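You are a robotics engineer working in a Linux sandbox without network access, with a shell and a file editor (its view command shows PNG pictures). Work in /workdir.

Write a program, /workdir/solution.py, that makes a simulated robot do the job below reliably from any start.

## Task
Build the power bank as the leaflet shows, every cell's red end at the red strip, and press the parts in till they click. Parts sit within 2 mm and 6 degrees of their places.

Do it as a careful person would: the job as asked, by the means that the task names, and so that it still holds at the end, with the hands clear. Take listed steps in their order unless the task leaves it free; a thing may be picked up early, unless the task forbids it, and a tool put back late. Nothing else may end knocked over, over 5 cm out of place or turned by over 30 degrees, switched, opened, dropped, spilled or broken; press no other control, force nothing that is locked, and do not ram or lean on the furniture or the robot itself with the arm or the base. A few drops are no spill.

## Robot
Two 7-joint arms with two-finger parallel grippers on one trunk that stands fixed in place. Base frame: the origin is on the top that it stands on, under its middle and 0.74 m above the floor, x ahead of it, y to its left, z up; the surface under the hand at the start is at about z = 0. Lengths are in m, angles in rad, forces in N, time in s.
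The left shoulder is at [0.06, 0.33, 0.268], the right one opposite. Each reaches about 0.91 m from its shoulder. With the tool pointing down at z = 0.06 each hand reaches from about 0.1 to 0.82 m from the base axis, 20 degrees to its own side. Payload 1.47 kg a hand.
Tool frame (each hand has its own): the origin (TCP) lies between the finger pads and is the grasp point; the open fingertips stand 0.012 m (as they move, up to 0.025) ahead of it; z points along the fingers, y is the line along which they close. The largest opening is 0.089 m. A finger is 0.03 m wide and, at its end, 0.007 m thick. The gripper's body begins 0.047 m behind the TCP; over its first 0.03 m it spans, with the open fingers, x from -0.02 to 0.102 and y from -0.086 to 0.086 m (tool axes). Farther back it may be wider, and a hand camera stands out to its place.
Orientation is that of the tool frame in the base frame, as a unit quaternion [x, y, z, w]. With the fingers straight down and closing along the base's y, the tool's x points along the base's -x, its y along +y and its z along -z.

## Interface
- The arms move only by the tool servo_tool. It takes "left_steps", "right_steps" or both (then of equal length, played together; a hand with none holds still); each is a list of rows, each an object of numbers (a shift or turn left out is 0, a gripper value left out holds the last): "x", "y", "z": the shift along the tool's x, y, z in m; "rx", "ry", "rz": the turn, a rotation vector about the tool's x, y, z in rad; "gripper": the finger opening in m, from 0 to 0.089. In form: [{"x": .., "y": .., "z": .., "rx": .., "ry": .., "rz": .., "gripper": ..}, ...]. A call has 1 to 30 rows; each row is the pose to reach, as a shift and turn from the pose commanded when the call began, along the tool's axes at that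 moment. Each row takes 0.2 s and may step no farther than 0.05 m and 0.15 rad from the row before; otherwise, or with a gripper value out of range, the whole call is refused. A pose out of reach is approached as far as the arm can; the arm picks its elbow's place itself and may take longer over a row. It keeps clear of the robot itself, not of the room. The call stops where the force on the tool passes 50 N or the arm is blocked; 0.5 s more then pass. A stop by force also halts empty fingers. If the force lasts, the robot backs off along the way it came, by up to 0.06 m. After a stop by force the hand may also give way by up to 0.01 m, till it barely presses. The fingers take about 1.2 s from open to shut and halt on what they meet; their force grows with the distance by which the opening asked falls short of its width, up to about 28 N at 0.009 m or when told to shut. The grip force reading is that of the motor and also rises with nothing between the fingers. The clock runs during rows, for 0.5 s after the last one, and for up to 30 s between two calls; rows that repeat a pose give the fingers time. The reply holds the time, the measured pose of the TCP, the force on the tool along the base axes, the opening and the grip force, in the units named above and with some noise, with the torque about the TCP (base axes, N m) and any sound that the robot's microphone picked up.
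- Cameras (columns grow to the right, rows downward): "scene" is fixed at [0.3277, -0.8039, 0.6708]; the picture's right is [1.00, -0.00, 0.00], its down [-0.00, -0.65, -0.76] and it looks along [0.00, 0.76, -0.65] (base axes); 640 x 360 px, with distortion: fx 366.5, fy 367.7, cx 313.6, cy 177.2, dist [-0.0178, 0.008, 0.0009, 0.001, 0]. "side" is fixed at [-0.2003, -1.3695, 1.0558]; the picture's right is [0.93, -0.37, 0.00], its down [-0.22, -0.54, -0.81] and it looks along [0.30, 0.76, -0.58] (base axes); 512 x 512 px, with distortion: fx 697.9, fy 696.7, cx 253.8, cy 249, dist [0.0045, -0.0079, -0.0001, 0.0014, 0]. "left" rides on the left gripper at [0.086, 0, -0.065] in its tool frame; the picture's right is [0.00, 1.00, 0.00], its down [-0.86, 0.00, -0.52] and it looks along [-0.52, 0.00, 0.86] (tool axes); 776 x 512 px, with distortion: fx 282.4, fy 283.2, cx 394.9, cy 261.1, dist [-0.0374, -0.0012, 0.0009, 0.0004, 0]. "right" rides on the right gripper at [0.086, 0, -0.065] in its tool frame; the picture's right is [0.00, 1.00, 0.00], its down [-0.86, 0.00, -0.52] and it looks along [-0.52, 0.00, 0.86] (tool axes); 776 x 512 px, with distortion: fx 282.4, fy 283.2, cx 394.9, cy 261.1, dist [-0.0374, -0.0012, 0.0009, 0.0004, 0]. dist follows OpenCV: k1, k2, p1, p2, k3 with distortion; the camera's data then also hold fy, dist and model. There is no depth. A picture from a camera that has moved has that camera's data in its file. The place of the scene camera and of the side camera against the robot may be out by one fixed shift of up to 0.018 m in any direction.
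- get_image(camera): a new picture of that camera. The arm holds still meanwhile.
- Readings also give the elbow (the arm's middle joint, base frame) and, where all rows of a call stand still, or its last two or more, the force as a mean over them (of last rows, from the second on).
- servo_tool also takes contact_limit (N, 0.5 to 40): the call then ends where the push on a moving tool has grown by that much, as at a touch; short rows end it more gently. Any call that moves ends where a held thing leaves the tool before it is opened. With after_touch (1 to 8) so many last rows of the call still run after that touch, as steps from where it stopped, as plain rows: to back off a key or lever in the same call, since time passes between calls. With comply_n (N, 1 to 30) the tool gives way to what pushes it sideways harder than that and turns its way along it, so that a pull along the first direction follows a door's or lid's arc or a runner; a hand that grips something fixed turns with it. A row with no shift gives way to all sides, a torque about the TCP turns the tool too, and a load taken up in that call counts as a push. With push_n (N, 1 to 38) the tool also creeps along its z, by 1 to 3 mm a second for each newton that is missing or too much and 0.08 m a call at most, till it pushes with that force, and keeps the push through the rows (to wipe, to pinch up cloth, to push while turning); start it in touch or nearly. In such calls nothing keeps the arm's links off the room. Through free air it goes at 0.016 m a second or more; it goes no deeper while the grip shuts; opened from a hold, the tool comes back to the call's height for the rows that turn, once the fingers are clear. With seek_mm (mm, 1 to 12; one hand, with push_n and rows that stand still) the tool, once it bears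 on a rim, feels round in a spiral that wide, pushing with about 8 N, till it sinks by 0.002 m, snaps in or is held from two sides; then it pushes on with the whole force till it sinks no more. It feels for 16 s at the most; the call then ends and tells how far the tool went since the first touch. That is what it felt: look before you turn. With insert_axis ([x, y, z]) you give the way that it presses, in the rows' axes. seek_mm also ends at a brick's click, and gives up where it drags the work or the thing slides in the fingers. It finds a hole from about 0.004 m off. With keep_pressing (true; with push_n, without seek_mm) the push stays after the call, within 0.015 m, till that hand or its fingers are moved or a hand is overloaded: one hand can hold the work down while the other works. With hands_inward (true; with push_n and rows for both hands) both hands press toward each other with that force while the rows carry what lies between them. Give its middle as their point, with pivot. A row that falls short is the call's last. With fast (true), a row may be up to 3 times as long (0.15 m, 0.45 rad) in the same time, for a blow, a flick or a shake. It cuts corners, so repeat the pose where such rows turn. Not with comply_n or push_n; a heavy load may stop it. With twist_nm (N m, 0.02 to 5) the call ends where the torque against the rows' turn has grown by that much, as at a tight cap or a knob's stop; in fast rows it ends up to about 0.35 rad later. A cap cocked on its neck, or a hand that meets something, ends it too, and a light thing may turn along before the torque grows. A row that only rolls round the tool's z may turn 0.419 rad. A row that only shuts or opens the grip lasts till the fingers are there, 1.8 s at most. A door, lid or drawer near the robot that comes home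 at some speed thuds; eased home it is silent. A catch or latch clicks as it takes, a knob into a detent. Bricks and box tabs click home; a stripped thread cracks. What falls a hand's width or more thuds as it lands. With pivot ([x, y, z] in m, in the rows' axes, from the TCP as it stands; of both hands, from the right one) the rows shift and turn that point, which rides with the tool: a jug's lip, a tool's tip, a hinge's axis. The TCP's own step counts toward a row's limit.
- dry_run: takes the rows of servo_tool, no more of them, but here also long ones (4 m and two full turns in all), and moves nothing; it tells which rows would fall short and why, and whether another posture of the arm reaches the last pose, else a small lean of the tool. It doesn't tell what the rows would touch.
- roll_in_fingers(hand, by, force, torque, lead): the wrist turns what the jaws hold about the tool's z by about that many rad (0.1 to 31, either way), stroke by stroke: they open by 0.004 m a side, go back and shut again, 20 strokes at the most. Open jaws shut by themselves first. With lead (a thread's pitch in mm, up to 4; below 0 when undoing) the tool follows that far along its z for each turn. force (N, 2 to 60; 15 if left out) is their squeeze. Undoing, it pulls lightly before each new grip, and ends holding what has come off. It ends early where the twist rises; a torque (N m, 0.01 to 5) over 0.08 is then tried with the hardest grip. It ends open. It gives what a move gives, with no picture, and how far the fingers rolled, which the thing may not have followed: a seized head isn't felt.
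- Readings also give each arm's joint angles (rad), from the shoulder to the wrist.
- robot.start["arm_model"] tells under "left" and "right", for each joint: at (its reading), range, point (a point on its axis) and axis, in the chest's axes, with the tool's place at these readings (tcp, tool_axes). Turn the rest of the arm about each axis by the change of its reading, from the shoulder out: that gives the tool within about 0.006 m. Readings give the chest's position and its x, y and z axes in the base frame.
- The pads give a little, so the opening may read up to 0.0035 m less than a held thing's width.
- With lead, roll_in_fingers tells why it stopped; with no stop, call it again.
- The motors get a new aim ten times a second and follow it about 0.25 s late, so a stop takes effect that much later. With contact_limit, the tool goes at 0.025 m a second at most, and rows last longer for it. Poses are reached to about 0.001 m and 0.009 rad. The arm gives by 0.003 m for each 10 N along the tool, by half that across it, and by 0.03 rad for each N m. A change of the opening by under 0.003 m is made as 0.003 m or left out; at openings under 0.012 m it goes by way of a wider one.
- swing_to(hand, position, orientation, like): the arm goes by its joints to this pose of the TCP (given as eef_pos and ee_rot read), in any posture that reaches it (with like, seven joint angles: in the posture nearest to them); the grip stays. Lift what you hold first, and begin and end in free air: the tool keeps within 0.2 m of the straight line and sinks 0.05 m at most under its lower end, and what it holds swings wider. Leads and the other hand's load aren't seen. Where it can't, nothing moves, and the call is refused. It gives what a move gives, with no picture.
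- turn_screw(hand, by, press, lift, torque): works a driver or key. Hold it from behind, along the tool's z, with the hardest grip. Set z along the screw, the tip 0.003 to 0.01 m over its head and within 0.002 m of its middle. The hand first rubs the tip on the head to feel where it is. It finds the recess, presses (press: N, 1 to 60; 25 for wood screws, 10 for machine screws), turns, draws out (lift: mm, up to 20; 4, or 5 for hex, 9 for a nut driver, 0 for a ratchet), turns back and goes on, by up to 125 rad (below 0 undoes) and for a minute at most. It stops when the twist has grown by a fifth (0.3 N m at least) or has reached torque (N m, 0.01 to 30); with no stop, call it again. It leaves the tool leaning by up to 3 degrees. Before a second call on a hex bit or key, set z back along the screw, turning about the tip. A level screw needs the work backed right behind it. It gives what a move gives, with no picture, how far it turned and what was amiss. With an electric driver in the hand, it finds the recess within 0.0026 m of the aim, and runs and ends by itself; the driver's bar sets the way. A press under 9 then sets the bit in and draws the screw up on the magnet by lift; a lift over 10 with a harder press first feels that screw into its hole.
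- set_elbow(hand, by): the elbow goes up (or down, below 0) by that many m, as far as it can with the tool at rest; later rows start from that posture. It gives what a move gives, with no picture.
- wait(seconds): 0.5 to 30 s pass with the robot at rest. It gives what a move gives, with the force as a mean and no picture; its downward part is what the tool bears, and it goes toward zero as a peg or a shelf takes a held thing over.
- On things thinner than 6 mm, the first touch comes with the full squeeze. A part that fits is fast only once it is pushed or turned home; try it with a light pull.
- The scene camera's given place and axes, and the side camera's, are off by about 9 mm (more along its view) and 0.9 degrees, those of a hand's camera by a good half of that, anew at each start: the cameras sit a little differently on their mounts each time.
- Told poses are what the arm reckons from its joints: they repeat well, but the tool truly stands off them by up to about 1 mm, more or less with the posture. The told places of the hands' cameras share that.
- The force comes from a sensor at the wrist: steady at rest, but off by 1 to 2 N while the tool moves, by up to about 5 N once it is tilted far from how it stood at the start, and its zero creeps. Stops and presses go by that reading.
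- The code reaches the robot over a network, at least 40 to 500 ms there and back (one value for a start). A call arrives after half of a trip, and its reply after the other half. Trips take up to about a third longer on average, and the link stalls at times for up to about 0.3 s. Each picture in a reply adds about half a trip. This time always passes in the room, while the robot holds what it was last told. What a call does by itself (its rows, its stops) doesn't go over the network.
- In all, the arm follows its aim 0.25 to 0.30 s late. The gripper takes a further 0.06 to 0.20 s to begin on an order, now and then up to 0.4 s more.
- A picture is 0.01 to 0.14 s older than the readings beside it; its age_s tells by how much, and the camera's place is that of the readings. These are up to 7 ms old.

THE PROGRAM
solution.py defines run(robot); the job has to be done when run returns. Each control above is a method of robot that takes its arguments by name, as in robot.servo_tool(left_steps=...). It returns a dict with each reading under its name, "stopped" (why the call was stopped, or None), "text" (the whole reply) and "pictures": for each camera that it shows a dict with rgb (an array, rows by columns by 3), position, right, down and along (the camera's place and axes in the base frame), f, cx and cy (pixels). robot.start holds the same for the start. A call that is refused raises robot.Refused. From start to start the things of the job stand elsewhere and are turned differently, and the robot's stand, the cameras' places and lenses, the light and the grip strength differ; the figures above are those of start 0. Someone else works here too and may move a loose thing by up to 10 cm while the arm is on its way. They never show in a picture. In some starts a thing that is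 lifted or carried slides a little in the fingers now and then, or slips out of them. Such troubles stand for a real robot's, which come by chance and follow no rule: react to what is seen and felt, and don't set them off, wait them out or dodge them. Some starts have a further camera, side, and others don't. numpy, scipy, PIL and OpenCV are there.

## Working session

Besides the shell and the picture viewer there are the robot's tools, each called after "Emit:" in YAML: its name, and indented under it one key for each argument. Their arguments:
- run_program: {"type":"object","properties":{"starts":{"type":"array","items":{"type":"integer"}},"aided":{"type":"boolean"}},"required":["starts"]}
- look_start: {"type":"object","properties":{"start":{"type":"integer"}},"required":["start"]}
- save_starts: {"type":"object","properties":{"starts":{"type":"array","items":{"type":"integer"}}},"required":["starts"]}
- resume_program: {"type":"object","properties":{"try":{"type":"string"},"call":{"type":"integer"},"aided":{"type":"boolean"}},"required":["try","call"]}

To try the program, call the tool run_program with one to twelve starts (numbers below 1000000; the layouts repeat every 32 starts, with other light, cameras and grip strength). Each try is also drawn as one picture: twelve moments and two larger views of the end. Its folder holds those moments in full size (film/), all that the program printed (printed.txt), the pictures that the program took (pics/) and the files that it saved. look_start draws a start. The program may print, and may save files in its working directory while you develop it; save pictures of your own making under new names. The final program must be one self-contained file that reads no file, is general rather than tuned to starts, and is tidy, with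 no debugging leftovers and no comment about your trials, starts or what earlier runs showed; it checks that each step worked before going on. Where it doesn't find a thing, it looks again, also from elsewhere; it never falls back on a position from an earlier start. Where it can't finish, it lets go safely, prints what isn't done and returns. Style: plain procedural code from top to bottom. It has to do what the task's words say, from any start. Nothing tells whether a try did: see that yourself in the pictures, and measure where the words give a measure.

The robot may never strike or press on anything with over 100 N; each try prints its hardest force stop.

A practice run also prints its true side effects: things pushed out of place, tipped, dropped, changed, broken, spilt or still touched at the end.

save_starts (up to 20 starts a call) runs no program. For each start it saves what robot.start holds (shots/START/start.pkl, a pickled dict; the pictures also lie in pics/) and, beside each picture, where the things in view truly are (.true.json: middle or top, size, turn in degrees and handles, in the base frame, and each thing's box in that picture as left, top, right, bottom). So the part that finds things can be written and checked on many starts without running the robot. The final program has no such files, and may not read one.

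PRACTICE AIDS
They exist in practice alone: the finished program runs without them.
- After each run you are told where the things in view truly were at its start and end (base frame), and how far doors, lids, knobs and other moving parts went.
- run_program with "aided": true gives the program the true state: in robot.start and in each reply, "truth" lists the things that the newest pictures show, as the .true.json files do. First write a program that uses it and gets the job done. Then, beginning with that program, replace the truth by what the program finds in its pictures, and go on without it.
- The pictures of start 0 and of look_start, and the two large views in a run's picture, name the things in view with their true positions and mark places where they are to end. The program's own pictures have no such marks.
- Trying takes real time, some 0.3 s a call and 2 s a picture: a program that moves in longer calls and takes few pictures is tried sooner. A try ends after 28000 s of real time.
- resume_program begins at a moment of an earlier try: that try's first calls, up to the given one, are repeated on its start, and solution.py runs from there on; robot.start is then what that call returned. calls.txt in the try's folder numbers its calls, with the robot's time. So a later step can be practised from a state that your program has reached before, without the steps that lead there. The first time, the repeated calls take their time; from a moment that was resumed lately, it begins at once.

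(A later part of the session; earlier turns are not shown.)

```bash
cd /workdir; cat src/b_arm.py
```

```text
# ---------------------------------------------------------------- arms

def measured(hand):
    reply = world["reply"]
    return pose(reply[hand + "_eef_pos"], Rotation.from_quat(reply[hand + "_ee_rot"]).as_rotvec())


def opening(hand):
    return world["reply"][hand + "_opening"]


def tip_reach(gap):
    """How far the fingertips stand ahead of the TCP at this opening."""
    return np.interp(gap / MM, [0, 8, 20, 30, 40, 60, 89], [24.5, 25.3, 25.3, 25.1, 24.2, 21.2, 12.2]) * MM


def rows_for(hand, poses, gap):
    back = inverse(world["aim"][hand])
    rows = []
    for goal in poses:
        step = back @ goal
        row = dict(zip(("x", "y", "z", "rx", "ry", "rz"), map(float, np.r_[step[:3, 3], turn_of(step)])))
        if gap is not None:
            row["gripper"] = float(gap)
        rows.append(row)
    return {hand + "_steps": rows}


def play(hand, poses, gap=None, **options):
    """Runs the tool through the poses; tells whether it arrived at the last one."""
    for first in range(0, len(poses), 30):
        chunk = poses[first:first + 30]
        reply = world["reply"] = world["robot"].servo_tool(**rows_for(hand, chunk, gap), **options)
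        world["clicks"] += reply["text"].count("heard: snap")
        goal, now = chunk[-1], measured(hand)
        miss = np.r_[now[:3, 3] - goal[:3, 3], turn_of(now @ inverse(goal))]
        # Rows count from the commanded pose: small misses are joint steps, large ones have moved that pose.
        large = np.abs(miss) > [1.5 * MM] * 3 + [0.015] * 3
        taken = np.where(large, miss, 0.2 * miss)
        aim = pose(turn=taken[3:]) @ goal
        aim[:3, 3] = goal[:3, 3] + taken[:3]
        world["aim"][hand] = aim
        note_move(hand, miss, reply, options)
        if reply["stopped"] or "out of reach" in reply["text"]:
            return False
    return True


def straight(start, goal, step=0.04):
    shift, turn = goal[:3, 3] - start[:3, 3], turn_of(inverse(start) @ goal)
    count = int(max(np.linalg.norm(shift) / step, np.linalg.norm(turn) / 0.13)) + 1
    return [pose(shift * k / count) @ start @ pose(turn=turn * k / count) for k in range(1, count + 1)]


def move(hand, goal, step=0.04, gap=None, **options):
    return play(hand, straight(world["aim"][hand], goal, step), gap, **options)


def rise(hand, height, step=0.03):
    aim = world["aim"][hand]
    return aim[2, 3] > height - 0.004 or move(hand, raised(aim, height - aim[2, 3]), step)


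def set_fingers(hand, gap):
    play(hand, [world["aim"][hand]], gap)
    return opening(hand)


def to_polar(hand, tool, posture):
    """Radius, bearing, height, heading against the bearing and lean of a tool pose, seen from the shoulder."""
    out = tool[:2, 3] - SHOULDER[hand]
    bearing = np.arctan2(out[1], out[0])
    axis = flat(0, 0, 0, -bearing)[:3, :3] @ tool[:3, 2]
    lean = np.cross([0, 0, -1], axis) / np.sinc(np.arccos(np.clip(-axis[2], -1, 1)) / np.pi)
    twist = yaw_of(pose(turn=-lean) @ flat(0, 0, 0, -bearing) @ tool)
    middle = -2.4 * posture
    return np.array([np.hypot(*out), bearing, tool[2, 3], middle + wrap(twist - middle), lean[0], lean[1]])


def from_polar(hand, radius, bearing, height, twist, lean_aside=0.0, lean_in=0.0):
    place = flat(*SHOULDER[hand], height, bearing) @ pose((radius, 0, 0), (lean_aside, lean_in, 0))
    return place @ pointing_down(0, 0, 0, twist)


def suits(hand, tool, posture):
    """Posture 0 is the usual one; with the wrist flipped to either side (1, -1) the tool gets nearer the arm's foot."""
    radius, _, _, twist, _, lean_in = to_polar(hand, tool, posture)
    if posture == 0:
        return radius + 0.2 * min(lean_in, 0.1) >= 0.23 and abs(twist) <= 2.55
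    return radius <= 0.48 and -4.85 <= twist * posture <= 0.15


def posture_for(hand, tools):
    side = 1 if to_polar(hand, tools[0], 0)[3] < 0 else -1
    for posture in (world["posture"][hand], 0, side, -side):
        if all(suits(hand, tool, posture) for tool in tools):
            return posture
    return None


def arc(hand, goal):
    """A way round the arm's own foot that keeps back from the leaflet."""
    start = world["aim"][hand]
    first, last = (to_polar(hand, tool, world["posture"][hand]) for tool in (start, goal))
    change = last - first
    length = np.linalg.norm([change[0], change[1] * max(first[0], last[0]), change[2]])
    turn = max(abs(change[1] + change[3]) + np.linalg.norm(change[4:]), abs(change[1]))
    count = int(max(length / 0.034, turn / 0.12)) + 1
    farthest = max(start[0, 3], goal[0, 3], 0.40) - SHOULDER[hand][0]
    poses = []
    for k in range(1, count + 1):
        point = first + change * k / count
        point[0] = min(point[0], farthest / max(np.cos(point[1]), 0.1))
        poses += straight(poses[-1] if poses else start, from_polar(hand, *point), 0.045)
    return poses


def swing(hand, tool, posture):
    _, bearing, _, twist, _, _ = to_polar(hand, tool, posture)
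    if posture == 0:
        like = np.array([bearing, -0.5, 0, 2.4, 0, 1.0, -twist])
    else:
        like = np.array([bearing - 1.95 * posture, 0.37, 2.27 * posture, 2.05, 2.6 * posture, -0.89, -2.6 * posture - twist])
    like[::2] *= -OUTER_SIDE[hand]
    world["reply"] = world["robot"].swing_to(
        hand=hand, position=tool[:3, 3].tolist(), like=like.tolist(),
        orientation=Rotation.from_matrix(tool[:3, :3]).as_quat().tolist())
    world["aim"][hand], world["posture"][hand] = tool, posture
    note_swing(hand, like, tool)


def change_posture(hand, posture):
    station = from_polar(hand, 0.40, 0.7 * OUTER_SIDE[hand], 0.30, 0.0, lean_in=-0.5)
    play(hand, arc(hand, station))
    if posture and world["posture"][hand]:
        swing(hand, station, 0)
    swing(hand, station, posture)


def park(hand):
    if not world["parked"][hand]:
        rise(hand, TRAVEL_HEIGHT)
        play(hand, arc(hand, from_polar(hand, 0.38, 1.45 * OUTER_SIDE[hand], 0.30, 0.0)))
        world["parked"][hand] = True


def travel(hand, goal, gap=None, then=()):
    """Takes the tool over the things on the table to a pose above them, in a posture that also suits the poses after it."""
    park(HANDS[hand == "left"])
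    world["parked"][hand] = False
    posture = posture_for(hand, [goal, *then])
    if posture is None:
        return False
    rise(hand, min(TRAVEL_HEIGHT, goal[2, 3]))
    if posture != world["posture"][hand]:
        rise(hand, TRAVEL_HEIGHT)
        change_posture(hand, posture)
    return play(hand, arc(hand, goal), gap)


def start_up(robot):
    world.update(robot=robot, reply=robot.start, clicks=0, aim={}, posture={}, parked={})
    for hand in HANDS:
        swing(hand, from_polar(hand, 0.33, 0.3 * OUTER_SIDE[hand], 0.32, 0.0), 0)
        world["parked"][hand] = False
```

```bash
cd /workdir; cat src/c_see.py src/d_case.py
```

```text
# ---------------------------------------------------------------- pictures

# Hue and its tolerance in degrees, least and most saturation, least and most brightness against the table.
PAINTS = {
    "red": (355, 13, 0.33, 2, 0.15, 9),
    "orange": (20, 9, 0.55, 2, 0.2, 9),
    "wood": (32, 12, 0.2, 0.62, 0.2, 9),
    "yellow": (51, 11, 0.35, 2, 0.3, 9),
    "green": (147, 25, 0.25, 2, 0.2, 9),
    "purple": (265, 25, 0.38, 2, 0.15, 9),
    "navy": (226, 11, 0.35, 2, 0.1, 0.65),
    "white": (0, 999, -1, 0.3, 0.65, 9),
    "grey": (0, 999, -1, 0.32, 0.18, 9),
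    "dark": (0, 999, -1, 0.4, -1, 0.6),
}


def share_of(paint, colours):
    """How much each pixel looks like the paint, from 0 to 1."""
    middle, tolerance, *limits = PAINTS[paint]
    hue, saturation, brightness = cv2.split(cv2.cvtColor(colours, cv2.COLOR_RGB2HSV))
    margins = [(tolerance - np.abs((hue - middle + 180) % 360 - 180)) / (0.6 * tolerance),
               (saturation - limits[0]) / 0.15, (limits[1] - saturation) / 0.15,
               (brightness - limits[2]) / 0.15, (limits[3] - brightness) / 0.15]
    return np.clip(np.min(margins, axis=0) + 0.5, 0, 1)


def take_view(hand):
    picture = world["robot"].get_image(camera=hand)["pictures"][hand]
    told = np.eye(4)
    told[:3] = np.column_stack([picture[key] for key in ("right", "down", "along", "position")])
    return {"hand": hand, "rgb": picture["rgb"], "told": told, "tool": measured(hand), "gap": opening(hand),
            "focal": np.array([picture["f"], picture["fy"]]), "centre": np.array([picture["cx"], picture["cy"]]),
            "dist": np.array(picture["dist"], float)}


def colours_of(view):
    return view["rgb"].astype(np.float32) / world["table colour"][view["hand"]]


def camera_of(view):
    mount = world["mount"][view["hand"]]
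    return view["told"] @ pose(mount[:3], mount[3:])


def project(view, points, camera=None):
    local = apply(inverse(camera_of(view) if camera is None else camera), points)
    x, y = (np.clip(local[..., k] / np.maximum(local[..., 2], 1e-4), -1.8, 1.8) for k in (0, 1))
    k1, k2, p1, p2, k3 = view["dist"]
    square = x * x + y * y
    gain = 1 + square * (k1 + square * (k2 + square * k3))
    bent = np.stack([x * gain + 2 * p1 * x * y + p2 * (square + 2 * x * x),
                     y * gain + 2 * p2 * x * y + p1 * (square + 2 * y * y)], -1)
    return bent * view["focal"] + view["centre"]


def sample(image, pixels):
    return cv2.remap(image, pixels.astype(np.float32), None, cv2.INTER_LINEAR)


def corners(xs, ys, zs):
    return np.array([(x, y, z) for x in xs for y in ys for z in zs], float)


def blot(mask, view, points):
    cv2.fillConvexPoly(mask, cv2.convexHull(np.round(project(view, points)).astype(np.int32)), 0)


def unhidden(view, margin=1.5 * MM):
    """1 where the picture shows the room, 0 where it shows the gripper."""
    mask = np.ones(view["rgb"].shape[:2], np.float32)
    inner, tip, wide = view["gap"] / 2 - margin, tip_reach(view["gap"]) + margin, 0.015 + margin
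    for side in (-1, 1):
        outer = inner + 2 * margin
        finger = np.r_[corners((-wide, wide), (side * inner, side * (outer + 0.008)), [tip]),
                       corners((-wide, wide), (side * inner, side * (outer + 0.014)), [tip - 0.04])]
        knuckle = corners((-wide, wide), (side * inner, side * (outer + 0.03)), (tip - 0.036, tip - 0.07))
        blot(mask, view, apply(view["tool"], finger))
        blot(mask, view, apply(view["tool"], knuckle))
    blot(mask, view, apply(view["tool"], corners([0.03], (-0.07, 0, 0.07), (-0.044 + margin, -0.07))))
    return mask


def grid(frame, half_size, step):
    xs, ys = (np.arange(-round(half / step), round(half / step) + 1) * step for half in half_size)
    return apply(frame, np.stack([*np.meshgrid(xs, ys), np.zeros((len(ys), len(xs)))], -1))


def table_colour(views):
    """The table is grey and fills most of the working area: that gives a camera's colour cast and brightness."""
    points = grid(flat(0.28, 0, 0, 0), (0.2, 0.5), 0.008)
    pixels = [sample(view["rgb"], project(view, points))[sample(unhidden(view, 0.008), project(view, points)) > 0.9]
              for view in views]
    logs = np.log(np.concatenate(pixels) + 1.0)
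    logs = logs[logs.min(1) > np.log(45)]
    tint = logs - logs.mean(1, keepdims=True)
    cast = np.zeros(3)
    for tolerance in (0.25, 0.12, 0.06):
        near = np.abs(tint - cast).max(1) < tolerance
        cast = np.median(tint[near], axis=0)
    return np.exp(cast + np.median(logs[near].mean(1))).astype(np.float32)


def paint_maps(views, points, paints):
    """The share of each paint at the points, as a mean over the views that counts near and steep ones most."""
    sums, total = np.zeros((len(paints), *points.shape[:2]), np.float32), 1e-3
    for view in views:
        pixels, offset = project(view, points), camera_of(view)[:3, 3] - points
        weight = sample(unhidden(view, 0.004), pixels) * (offset[..., 2] / (offset ** 2).sum(-1)) ** 2
        colours = sample(colours_of(view), pixels)
        sums += [weight * share_of(paint, colours) for paint in paints]
        total = total + weight
    return (sums / total).astype(np.float32)


def find(name, views, middle, half_size, yaws=None, count=1, taken=()):
    """Slides and turns the thing's top view over the table; gives the best (score, pose) pairs."""
    thing = THINGS[name]
    step, patches = thing["grain"] * MM, thing["top view"]
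    paints = sorted({patch[0] for patch in patches} & set(PAINTS))
    outline = np.array(thing["half size"][:2]) + 2.5 * thing["grain"]
    extent = np.hypot(*outline) * MM
    points = grid(flat(*middle, thing["rest height"] * MM, 0), np.add(half_size, extent), step)
    maps = paint_maps(views, points, paints)
    for other, place in taken:
        maps *= (np.abs(apply(inverse(place), points)[..., :2]) / MM > np.add(THINGS[other]["half size"][:2], 3)).any(-1)
    if yaws is None:
        yaws = np.linspace(-np.pi, np.pi, 8 * int(np.clip(0.5 * extent / step, 4, 15)), endpoint=False)
    best, best_yaw = np.full(points.shape[:2], -9.0), np.zeros(points.shape[:2])
    for yaw in yaws:
        local = grid(flat(0, 0, 0, -yaw), (extent, extent), step)[..., :2] / MM
        box = lambda half, centre=(0, 0): np.clip((half - np.abs(local - centre)) / thing["grain"] + 0.5, 0, 1).prod(-1)
        score = 0
        for paint, shares in zip(paints, maps):
            shape = np.zeros(local.shape[:2])
            for patch_paint, half, centre in patches:
                shape += box(half, centre) * ((patch_paint == paint) - shape)
            kernel = (2 * shape - box(outline)) / shape.sum() / len(paints)
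            score = score + cv2.filter2D(shares, -1, kernel.astype(np.float32), borderType=cv2.BORDER_CONSTANT)
        best_yaw[score > best] = yaw
        best = np.maximum(best, score)
    best[(np.abs(points[..., :2] - middle) > half_size).any(-1)] = -9
    found = []
    while len(found) < count and best.max() > thing["least score"]:
        at = np.unravel_index(best.argmax(), best.shape)
        found.append((best[at], flat(*points[at], best_yaw[at])))
        local = np.abs(apply(inverse(found[-1][1]), points)[..., :2]) / MM
        best[(local < outline + 2).all(-1)] = -9
    return found


# ---------------------------------------------------------------- the case

BAYS = [-93.0 + 21.4 * k for k in range(8)]
# Printed marks on the case's floor and the screws of its jig, in mm in the case's frame.
MARKS = ([("plus", x, 22, 15) for x in BAYS] + [("minus", x, -22, 15) for x in BAYS]
         + [("screw", x, y, 13) for x in (-60, 60) for y in (-51, 51)])
MARK_PLACES = np.array([mark[1:] for mark in MARKS]) * MM


def sight_marks(view, case, reach, clear):
    """Looks for the marks near where this pose of the case has them; gives their numbers and pixels."""
    step = 0.4 * MM
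    plane = raised(case, 0.015)
    points = grid(plane, (0.125, 0.08), step)
    pixels = project(view, points)
    logs, seen = np.log(sample(colours_of(view), pixels) + 0.06), sample(clear, pixels)
    x, y = np.abs(grid(np.eye(4), (5.6 * MM, 5.6 * MM), step)[..., :2] / MM).transpose(2, 0, 1)
    stroke = np.clip(np.minimum(4.1 - x, 1.1 - y) / 0.4 + 0.5, 0, 1)
    looks = {"plus": (logs[..., 0] - logs[..., 1], np.maximum(stroke, stroke.T)),
             "minus": (logs.mean(-1), stroke[6:-6]),
             "screw": (logs[..., 2], np.clip((3.5 - np.hypot(x, y)) / 0.4 + 0.5, 0, 1))}
    matches = {}
    for kind, (channel, shape) in looks.items():
        shape = cv2.GaussianBlur(shape.astype(np.float32), (0, 0), 1.0)
        match = np.nan_to_num(cv2.matchTemplate(channel, shape, cv2.TM_CCOEFF_NORMED))
        match = np.pad(match, [(size // 2, size // 2) for size in shape.shape])
        matches[kind] = np.clip(match, 0, 1) * (cv2.erode(seen, np.ones((21, 21))) > 0.9)
    eye = apply(inverse(plane), camera_of(view)[:3, 3])
    rays = MARK_PLACES - [0, 0, 0.015] - eye
    expected = np.round((eye - rays * eye[2] / rays[:, 2:])[:, 1::-1] / step).astype(int) + np.array(seen.shape) // 2
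    window = lambda image, at, half: image[at[0] - half:at[0] + half + 1, at[1] - half:at[1] + half + 1]
    peak = lambda image: np.array(np.unravel_index(image.argmax(), image.shape)) - image.shape[0] // 2
    votes = {kind: cv2.dilate(match ** 4, np.ones((7, 7))) + 0.1 * match ** 4 for kind, match in matches.items()}
    expected += peak(sum(window(votes[mark[0]], at, int(reach / step)) for mark, at in zip(MARKS, expected)))
    numbers, places = [], []
    for number, (mark, at) in enumerate(zip(MARKS, expected)):
        near = window(matches[mark[0]], at + peak(window(matches[mark[0]], at, 7)), 1)
        if near[1, 1] > 0.78 and near[1, 1] == near.max() and near.min() > 0:
            at = at + peak(window(matches[mark[0]], at, 7))
            fine = [0.5 * (a - c) / (a - 2 * b + c - 1e-9) for a, b, c in (near[1], near[:, 1])]
            numbers.append(number)
            places.append(points[at[0], at[1]] + plane[:3, :2] @ fine * step)
    return numbers, project(view, np.reshape(places, (-1, 3)))


def fit_case(view, case, reach, clear=None):
    """The pose of the case as this one view has it, and the marks that agree with it."""
    clear = unhidden(view) if clear is None else clear
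    numbers, pixels = sight_marks(view, case, reach, clear)
    moved = lambda change: case @ pose(change[:3], change[3:])
    misses = lambda change: project(view, apply(moved(change), MARK_PLACES[numbers])) - pixels
    doubt = np.array([2, 2, 0.12, 0.4, 0.4, 6]) * reach
    change = least_squares(lambda x: np.r_[misses(x).ravel() / 0.3, x / doubt], np.zeros(6), loss="soft_l1", x_scale=doubt).x
    good = np.linalg.norm(misses(change), axis=1) < 1.2
    return moved(change), np.array(numbers, int)[good], pixels[good]


def calibrate(hand, sightings, case):
    """Solves for the camera's true place on its mount and for the case; each view may be a little off besides."""
    def misses(x):
        places, result = apply(flat(x[6], x[7], 0, x[8]), MARK_PLACES), [x[:3] / 0.01, x[3:6] / 0.01]
        for (view, numbers, pixels), slack in zip(sightings, x[9:].reshape(-1, 6)):
            camera = view["told"] @ pose(x[:3] + slack[:3], x[3:6] + slack[3:])
            result += [(project(view, places[numbers], camera) - pixels).ravel() / 0.2, slack[:3] / 0.0004, slack[3:] / 0.001]
        return np.concatenate(result)

    first = np.r_[world["mount"][hand], case[:2, 3], yaw_of(case), np.zeros(6 * len(sightings))]
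    x = least_squares(misses, first, loss="soft_l1", x_scale=MM).x
    world["mount"][hand] = x[:6]
    return flat(x[6], x[7], 0, x[8])
```

```bash
cd /workdir; cat src/e_fit.py src/f_plan.py src/y_dbg.py src/t_data.py off.py t4.py
```

```text
# ---------------------------------------------------------------- fine places of the parts

def cell_edges(eye):
    """A cell's flanks as seen from the eye, its far end and the border of its red end."""
    toward = np.arctan2(eye[0], eye[2])
    spread = np.arccos(min(CELL_RADIUS / np.hypot(eye[0], eye[2]), 1))
    outward = lambda angle: np.array([np.sin(angle), 0, np.cos(angle)])
    edges = [("green", CELL_RADIUS * outward(toward + side * spread) + (0, y, 0), outward(toward + side * spread))
             for side in (-1, 1) for y in np.linspace(-29, 19, 14)]
    for angle in toward + np.linspace(-0.8, 0.8, 6):
        edges.append(("red", CELL_RADIUS * outward(angle) + (0, 22.5, 0), (0, -1, 0)))
        edges.append(("green", CELL_RADIUS * outward(angle) + (0, -32.5, 0), (0, -1, 0)))
    return edges


def rim_edges(name):
    edges = []
    for tint, half, centre in THINGS[name]["rims"]:
        for axis in (0, 1):
            along = half[1 - axis] - min(1.5, 0.5 * half[1 - axis])
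            for side in (-1, 1):
                for offset in np.linspace(-along, along, int(np.clip(along, 4, 14))):
                    point, normal = np.r_[centre, 0.0], np.zeros(3)
                    point[axis] += side * half[axis]
                    point[1 - axis] += offset
                    normal[axis] = side
                    edges.append((tint, point, normal))
    return edges


def contrast(colours, tints, pixels, normals):
    """How much more of its tint each edge point has a pixel inside than a pixel outside."""
    inside, outside = (sample(colours, pixels + side * normals) for side in (-1, 1))
    return ((inside - outside) * tints).sum(-1) / ((inside + outside).mean(-1) + 0.25)


def fit_edges(name, views, guess, frame, search, doubt, margin=1.5 * MM):
    """Moves the part from the guess till its edges lie on those in the views.

    search and doubt give, for shifts and turns about the frame's axes, how far to try and how far the guess
    may be off. Gives the pose and the share of the edge points in sight that agree with it.
    """
    moved = lambda change: frame @ pose(change[:3], change[3:]) @ inverse(frame) @ guess
    seen = []
    for view in views:
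        eye = apply(inverse(guess), camera_of(view)[:3, 3]) / MM
        tints, points, normals = zip(*(cell_edges(eye) if name == "cell" else rim_edges(name)))
        points, normals = np.array(points) * MM, np.array(normals, float)
        pixels, ahead = (project(view, apply(guess, points + shift * normals)) for shift in (0, MM))
        along = np.cross(normals, [0, 0, 1]) if name != "cell" else np.where(normals[:, 1:2] == 0, [0, 1, 0], np.cross(points, [0, 1, 0]) * 100)
        tangent = project(view, apply(guess, points + MM * along)) - pixels
        across = tangent[:, ::-1] * [1, -1] / np.linalg.norm(tangent, axis=1, keepdims=True)
        across *= np.sign((across * (ahead - pixels)).sum(1, keepdims=True))
        clear = sample(unhidden(view, margin), pixels[None])[0] > 0.99
        if clear.any():
            colours = cv2.GaussianBlur(colours_of(view), (0, 0), 0.6)
            seen.append((view, colours, np.array([TINTS[tint] for tint in tints])[clear], points[clear], across[clear]))
    if not seen:
        return guess, 0.0

    lever = max(THINGS[name]["half size"]) * MM
    steps = [0.8 * MM] * 3 + [0.8 * MM / lever] * 3
    ranges = [np.arange(-int(span / step), int(span / step) + 1) * step for span, step in zip(search, steps)]
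    changes = np.stack(np.meshgrid(*ranges), -1).reshape(-1, 6)
    turns = Rotation.from_rotvec(changes[:, 3:]).as_matrix()
    score = -0.02 * ((changes / doubt) ** 2).sum(1)
    for view, colours, tints, points, across in seen:
        tried = apply(inverse(frame) @ guess, points) @ turns.transpose(0, 2, 1) + changes[:, None, :3]
        score += np.tanh(contrast(colours, tints, project(view, apply(frame, tried)), 1.3 * across) / 0.2).sum(1) / 3
    change = changes[score.argmax()]

    offsets = np.arange(-3, 3.01, 0.25)
    for _ in range(2):
        targets = []
        for view, colours, tints, points, across in seen:
            pixels = project(view, apply(moved(change), points))
            profile = contrast(colours, tints, pixels + offsets[:, None, None] * across, across)
            strength = profile.max(0)
            crest = np.maximum(profile - 0.7 * strength, 0) + 1e-9
            sharp = (strength > 0.04) & (np.abs(offsets[profile.argmax(0)]) < 3)
            targets.append(((pixels * across).sum(1) + offsets @ crest / crest.sum(0), sharp))

        def misses(change):
            return np.concatenate([((project(view, apply(moved(change), points)) * across).sum(1) - target)[sharp]
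                                   for (view, _, _, points, across), (target, sharp) in zip(seen, targets)])

        change = least_squares(lambda x: np.r_[misses(x) / 0.7, x / doubt], change, loss="soft_l1", x_scale=doubt).x
    note_fit(name, seen, targets, moved(change))
    return moved(change), (np.abs(misses(change)) < 1.3).sum() / sum(len(sharp) for _, sharp in targets)


def fit_resting(name, views, guess):
    loose = name in ("cell", "cover")
    height, tilt = (4 * MM, 0.04) if loose else (0.5 * MM, 0.004)
    search = [6 * MM, 6 * MM, 0, 0, 0, 3 * MM / (max(THINGS[name]["half size"]) * MM)]
    doubt = np.array([6 * MM, 6 * MM, height, tilt, 1e-4 if name == "cell" else tilt, 0.2])
    return fit_edges(name, views, guess, guess, search, doubt)


# ---------------------------------------------------------------- looking round

def survey(hands, bearings, height=0.32):
    views = []
    for hand in hands:
        for bearing in sorted(bearings, key=lambda bearing: -bearing if world["parked"][hand] else bearing):
            travel(hand, from_polar(hand, 0.33, bearing * OUTER_SIDE[hand], height, 0.0, lean_in=-0.1), 0.089)
            views.append(take_view(hand))
    return views


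def look_at_case(hand, jig):
    """Views the case from all sides, which also calibrates this hand's camera; gives the case's pose or None."""
    radius, bearing = to_polar(hand, pointing_down(*jig[:3, 3], 0), 0)[:2]
    sightings, case = [], None
    for twist, height in ((0.0, 0.2), (-2.3, 0.13), (-0.8, 0.11), (0.8, 0.13), (2.3, 0.11)):
        travel(hand, from_polar(hand, np.clip(radius, 0.26, 0.66), bearing, height, twist), 0.089)
        view = take_view(hand)
        if case is None:
            seen = find("jig", [view], jig[:2, 3], (0.03, 0.03), yaw_of(jig) + np.radians(np.arange(-6, 7)))
            guesses = [flat(*place[:2, 3], 0, yaw_of(place) + turn) for _, place in seen for turn in (0, np.pi)]
        else:
            guesses = [case]
        fits = [fit_case(view, fit_case(view, guess, 0.014)[0], 0.003) for guess in guesses]
        for place, numbers, pixels in sorted(fits, key=lambda fit: -len(fit[1]))[:1]:
            if len(numbers) >= 9:
                sightings.append((view, numbers, pixels))
                case = calibrate(hand, sightings, place)
    note("case", hand, [len(s[1]) for s in sightings], world["mount"][hand] * 1000, None if case is None else np.r_[case[:2, 3] * 1000, np.degrees(yaw_of(case))])
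    return case if len(sightings) >= 3 else None


np.set_printoptions(precision=1, suppress=True, linewidth=220)
def extra(r): return ' | '.join(l for l in r['text'].split('\n') if l.strip() and not any(l.startswith(k) for k in ('left_','right_','chest','clock','truth','left joints','right joints','stopped in row')))[:260]
def log(*a):
    with open('log.txt','a') as f: print(*a,file=f)
def note_move(hand, miss, r, options):
    e=extra(r)
    log(' mv',hand[0],'t%.0f'%r['clock'],'at',np.array(r[hand+'_eef_pos'])*1000,'miss',miss*1000,'F',np.array(r[hand+'_wrist_force']),'op %.1f'%(r[hand+'_opening']*1000),options or '','STOP' if r['stopped'] else '',e)
    if 'out of reach' in e or (r['stopped'] and not options): print('!!',hand,e,r['stopped'])
def note_swing(hand, like, tool):
    r=world['reply'];log(' swing',hand[0],'t%.0f'%r['clock'],np.round(like,2).tolist(),np.round(r[hand+'_joint angles'],2).tolist(),(measured(hand)[:3,3]-tool[:3,3])*1000,extra(r))
import pickle
def note(*a): print(*a);log(*a)
_VIEWS=[];_take=take_view;TAG=['']
def take_view(hand):
    v=_take(hand);d={k:x for k,x in v.items() if k!='rgb'};d['tag']=TAG[0];d['truth']=TRUTH[0];d['mount']=world['mount'][hand].copy()
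    _VIEWS.append(d);pickle.dump(_VIEWS,open('views.pkl','wb'));log(' view',len(_VIEWS)-1,hand,TAG[0]);return v

TRUTH=[None];_start=start_up
class _Spy:
    def __init__(s,r): s.r=r
    def __getattr__(s,k): return getattr(s.r,k)
    def get_image(s,**k):
        r=s.r.get_image(**k);TRUTH[0]=r.get('truth');return r
def start_up(robot): _start(_Spy(robot))
NAMES={'red c':'red strip','white c':'white strip','blue':'board','charge':'display','orange':'plate','white t':'lens','purple':'key','green':'cell','yellow':'bar'}
def run(robot):
    start_up(robot);world['mount']={h:np.zeros(6) for h in HANDS};TAG[0]='survey'
    V=survey(HANDS,(-1.1,-0.35,0.4,1.2))
    world['table colour']={h:table_colour([v for v in V if v['hand']==h]) for h in HANDS}
    jig=find('jig',V,(.28,0),(.2,.5))[0][1];TAG[0]='case'
    for h in HANDS[::-1]: look_at_case(h,jig)
    T=max((d['truth'] for d in _VIEWS),key=len);todo=[]
    for t in T:
        n=[v for k,v in NAMES.items() if t['name'].startswith(k)][0]
        todo.append((n,flat(*t['centre'],np.radians(t['yaw']))))
    cells=sorted([t for t in todo if t[0]=='cell'],key=lambda t:min(np.linalg.norm(t[1][:2,3]-SHOULDER[h]) for h in HANDS))
    todo=[t for t in todo if t[0]!='cell']+cells[:1]+cells[-2:]
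    todo+=[('cover',T) for _,T in find('cover',V,(.28,0),(.25,.8))]
    todo.sort(key=lambda t:-t[1][1,3])
    for n,P in todo:
        h=min(HANDS,key=lambda h:np.linalg.norm(P[:2,3]-SHOULDER[h]))
        r,b=to_polar(h,pointing_down(*P[:3,3],0),0)[:2]
        hd=yaw_of(P)+(np.pi/2 if n in('cell','plate') or r<.16 else 0)
        tw=wrap(2*(hd-b))/2
        if P[0,3]+.11*np.cos(tw+b)>.52: tw=wrap(tw+np.pi)
        tw=np.clip(tw,-2.5,2.5)
        lean=np.clip((.19-r)/.25,0,.35)
        A=from_polar(h,r,b,.03,tw,lean_in=lean)@pose((0,0,-.085 if n!='cover' else -.12))
        Bs=[A@pose(d) for d in ((-.07,0,0),(0,.06,0),(0,-.06,0))]
        B=[B for B in Bs if to_polar(h,B,0)[0]>=min(.2,to_polar(h,A,0)[0]) and posture_for(h,[B,A]) is not None][:1]
        TAG[0]=n
        for X in B+[A]:
            if travel(h,X,.06,then=[A]): take_view(h)
            else: note('no travel',n,r,tw)
import glob,json,re,os,sys,time,pickle
for f in ('a_head','k_things','b_arm','c_see','d_case','e_fit'):
    if os.path.exists(f'/workdir/src/{f}.py'): exec(open(f'/workdir/src/{f}.py').read())
from mont import mont
from truth import truth
np.set_printoptions(precision=1,suppress=True,linewidth=220)
NOM=np.eye(4);_a=np.radians(31.0)
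def load(f,gap=.0888):
    p=json.load(open(f[:-4]+'.json'));hand='left' if 'left' in os.path.basename(f) else 'right'
    told=np.eye(4);told[:3]=np.column_stack([p[k] for k in ('right','down','along','position')])
    return dict(hand=hand,rgb=cv2.imread(f)[:,:,::-1].copy(),told=told,tool=told@inverse(NOM),gap=gap,focal=np.array([p['f'],p['fy']]),centre=np.array([p['cx'],p['cy']]),dist=np.array(p['dist'],float),file=f)
_s=pickle.load(open('/workdir/shots/7/start.pkl','rb'));_p=_s['pictures']['right']
_t=np.eye(4);_t[:3]=np.column_stack([_p[k] for k in ('right','down','along','position')])
NOM=inverse(pose(_s['right_eef_pos'],Rotation.from_quat(_s['right_ee_rot']).as_rotvec()))@_t
def pics(d): return [f for f in sorted(glob.glob(d+'/pics/*t.png')) if '000_' not in f]
def bgr(v): return np.ascontiguousarray(v['rgb'][...,::-1])
NAMES={'red c':'red strip','white c':'white strip','blue':'board','charge':'display','orange':'plate','white t':'lens','purple':'key','green':'cell','yellow':'bar'}
def tposes(T):
    out=[]
    for t in T or []:
        n=[v for k,v in NAMES.items() if t['name'].startswith(k)]
        if n: out.append((n[0],flat(*t['centre'][:2],t['centre'][2] if n[0]=='cell' else THINGS[n[0]]['rest height']*MM,np.radians(t['yaw']))))
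    return out
def loadrun(d):
    V=pickle.load(open(d+'/views.pkl','rb'));F=pics(d)
    for v,f in zip(V,F): v['rgb']=cv2.imread(f)[:,:,::-1].copy();v['file']=f
    V=V[:len(F)]
    world['mount']={h:np.zeros(6) for h in HANDS}
    world['table colour']={h:table_colour([v for v in V[:8] if v['hand']==h]) for h in HANDS}
    for v in V: world['mount'][v['hand']]=v['mount']
    return V
DATA=['runs/018_start26']+sorted(glob.glob('runs/019_*'))
def crop(v,P,half=50,k=3,gain=150):
    u=project(v,P[:3,3]).round().astype(int);i=np.clip(colours_of(v)*gain,0,255).astype(np.uint8)[...,::-1]
    i=cv2.copyMakeBorder(i,300,300,300,300,0)[300+u[1]-half:300+u[1]+half,300+u[0]-half:300+u[0]+half]
    return cv2.resize(i,None,fx=k,fy=k,interpolation=cv2.INTER_CUBIC),lambda p:(p-u+half+.5)*k-.5
LAST={}
def note_fit(name,seen,targets,P): LAST.update(seen=seen,targets=targets,P=P)
def drawfit(i,half=60,k=3,centre=None):
    v,_,_,pts,ac=LAST['seen'][i];t,sharp=LAST['targets'][i];P=LAST['P']
    im,f=crop(v,P if centre is None else centre,half,k);im=np.ascontiguousarray(im);px=project(v,apply(P,pts));e=t-(px*ac).sum(1)
    for p,a,ee,s in zip(px,ac,e,sharp):
        cv2.circle(im,tuple((f(p)*16).astype(int)),20,(0,255,0) if s and abs(ee)<1.3 else (0,0,255),-1,cv2.LINE_AA,4)
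    return im
from off import *
from collections import defaultdict
rng=np.random.default_rng(0);ERR=defaultdict(list);RES=defaultdict(list);bad=[];lab=[]
for d in DATA:
    V=loadrun(d);s=int(d.split('start')[1]);T=tposes(truth(s));o=''
    groups=[]
    for v in V[18:]:
        if groups and groups[-1][0]['tag']==v['tag'] and len(groups[-1])<2 and np.linalg.norm(groups[-1][0]['tool'][:3,3]-v['tool'][:3,3])<.08: groups[-1].append(v)
        else: groups.append([v])
    for g in groups:
        n=g[0]['tag'];aim=apply(g[-1]['tool'],[0,0,.1])
        if n=='cover': P=find(n,g,aim[:2],(.03,.03))[0][1]
        else: P=min((p for m,p in T if m==n),key=lambda p:np.linalg.norm(p[:3,3]-aim))
        G=P@flat(*rng.uniform(-.003,.003,2),0,rng.uniform(-1,1)*1.5/max(THINGS[n]['half size']))
        if n=='cell': G[2,3]=.012
        F,sup=fit_resting(n,g,G);e=inverse(P)@F;e=np.r_[e[:3,3]*1000,np.degrees(turn_of(e))];ERR[n].append(np.r_[e,sup])
        for (v,_,ti,pts,ac),(t,sharp) in zip(LAST['seen'],LAST['targets']):
            px=project(v,apply(F,pts));r=t-(px*ac).sum(1);sc=np.linalg.norm(camera_of(v)[:3,3]-F[:3,3])/282*1000
            if n=='cell':
                for p,rr,sh in zip(pts,r,sharp):
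                    if sh: RES[n,'flank' if -.03<p[1]<.02 else round(p[1]*1000)].append(rr*sc)
            else:
                E=rim_edges(n);PP=np.array([e_[1] for e_ in E])*MM;TT=np.array([TINTS[e_[0]] for e_ in E])
                for p,tt,rr,sh in zip(pts,ti,r,sharp):
                    e_=E[(np.abs(PP-p).sum(1)+np.abs(TT-tt).sum(1)).argmin()];ax=int(abs(e_[2][1]))
                    if sh: RES[n,e_[0],'xy'[ax],round(e_[1][ax],1)].append(rr*sc)
        if sup<.7 or (n!='cover' and np.abs(e[:2]).max()>1.6): bad+=[drawfit(i,70,2) for i in range(len(LAST['seen']))];lab+=['%d %s %.2f'%(s,n,sup)]*len(LAST['seen'])
for n,e in ERR.items(): e=np.array(e);print(n,'mean',e.mean(0).round(2).tolist(),'sd',e.std(0).round(2).tolist(),'minsup %.2f'%e[:,6].min())
print('; '.join('%s %.2f'%(' '.join(map(str,k)),np.median(r)) for k,r in RES.items()))
if bad: cv2.imwrite('v/m1.png',mont(bad[:24],6,1,lab))
print(lab)
```

View /workdir/start0/pics/000_scene.png

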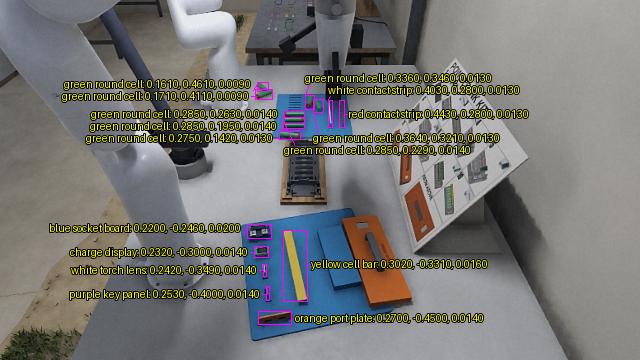

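```bash
cd /workdir; ls runs; ls v | head -80; cat mont.py truth.py t1.py; ls runs/011_start7 runs/012_start7; wc -l lib0.py lib1.py
```

```text
003_start7
004_start7
005_start7
006_start7
007_start7
008_start8
009_start7
010_start7
011_start7
012_start7
013_start7
014_start7
015_start7
016_start24
016_start25
018_start26
019_start0
019_start1
019_start13
019_start15
019_start20
019_start23
019_start24
019_start30
019_start5
019_start8
019_start9
020_start8
a.jpg
a.png
b.jpg
col.png
depth.npz
lay.png
layall.png
m.png
m1.png
import sys,cv2,numpy as np
def mont(files,cols,scale=1.0,labels=None):
    ims=[cv2.imread(f) if isinstance(f,str) else f for f in files]
    h=max(i.shape[0] for i in ims); w=max(i.shape[1] for i in ims)
    out=np.zeros(((len(ims)+cols-1)//cols*h,cols*w,3),np.uint8)
    for k,i in enumerate(ims):
        i=i.copy()
        if labels: cv2.putText(i,str(labels[k]),(5,20),0,0.7,(0,255,255),2)
        out[k//cols*h:k//cols*h+i.shape[0],k%cols*w:k%cols*w+i.shape[1]]=i
    if scale!=1: out=cv2.resize(out,None,fx=scale,fy=scale,interpolation=cv2.INTER_AREA if scale<1 else cv2.INTER_CUBIC)
    return out
import json,glob,numpy as np
def truth(s):
    best=None
    for f in glob.glob(f'shots/{s}/pics/*.true.json'):
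        t=json.load(open(f))['things']
        if best is None or len(t)>len(best): best=t
    return best
if __name__=='__main__':
  for s in range(32):
    T=truth(s); d={t['name']:t for t in T}
    b=d['yellow cell bar']; y=np.radians(b['yaw']); R=np.array([[np.cos(y),np.sin(y)],[-np.sin(y),np.cos(y)]])
    o=f"{s:2d} bar{b['centre'][:2]} {b['yaw']:.0f} "
    for n in ['blue socket board','charge display','white torch lens','purple key panel','orange port plate']:
        t=d[n]; o+=str(np.round(R@(np.array(t['centre'][:2])-b['centre'][:2])*1000).astype(int))+f"{t['yaw']-b['yaw']:.0f} "
    r=d['red contact strip'];w=d['white contact strip']
    o+=f" red{r['centre'][:2]} {r['yaw']:.0f} {np.linalg.norm(np.array(r['centre'])-w['centre'])*1000:.0f} {w['yaw']-r['yaw']:.0f}"
    print(o)
from off import *
print(NOM.round(4).tolist())
ims=[]
for s in (24,25):
    V=[load(f) for f in pics(f'runs/016_start{s}')]
    world.update(mount={h:np.zeros(6) for h in HANDS});world['table colour']={h:table_colour([v for v in V if v['hand']==h]) for h in HANDS}
    print(world['table colour'])
    for n in THINGS:
        t=time.process_time();r=find(n,V,(.25,0),(.28,.8),count=9 if n=='cell' else 2)
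        print(n,'%.1fs'%(time.process_time()-t),[(round(float(a),2),*np.round(T[:2,3]*1000).astype(int).tolist(),round(np.degrees(yaw_of(T)))) for a,T in r])
world['mount']['right']=pickle.load(open('e7.pkl','rb'))[:6] if not isinstance(pickle.load(open('e7.pkl','rb')),dict) else 0
print(world['mount'])
for f,g in (('runs/007_start7/pics/000_right.png',.0888),('runs/010_start7/pics/079_right.png',.05),('runs/010_start7/pics/149_right.png',.003),('runs/010_start7/pics/119_right.png',.028)):
    v=load(f,g);m=unhidden(v);i=bgr(v);i=np.clip(i.astype(int)*1.5+20,0,255).astype(np.uint8)
    cv2.drawContours(i,cv2.findContours((m<.5).astype(np.uint8),1,1)[0],-1,(0,0,255));ims.append(i)
cv2.imwrite('v/m1.png',mont(ims,2))
runs/011_start7:
calls.txt
film
film.png
pics
printed.txt
solution.py

runs/012_start7:
calls.txt
film
film.png
pics
printed.txt
solution.py
  42 lib0.py
  60 lib1.py
 102 total
```

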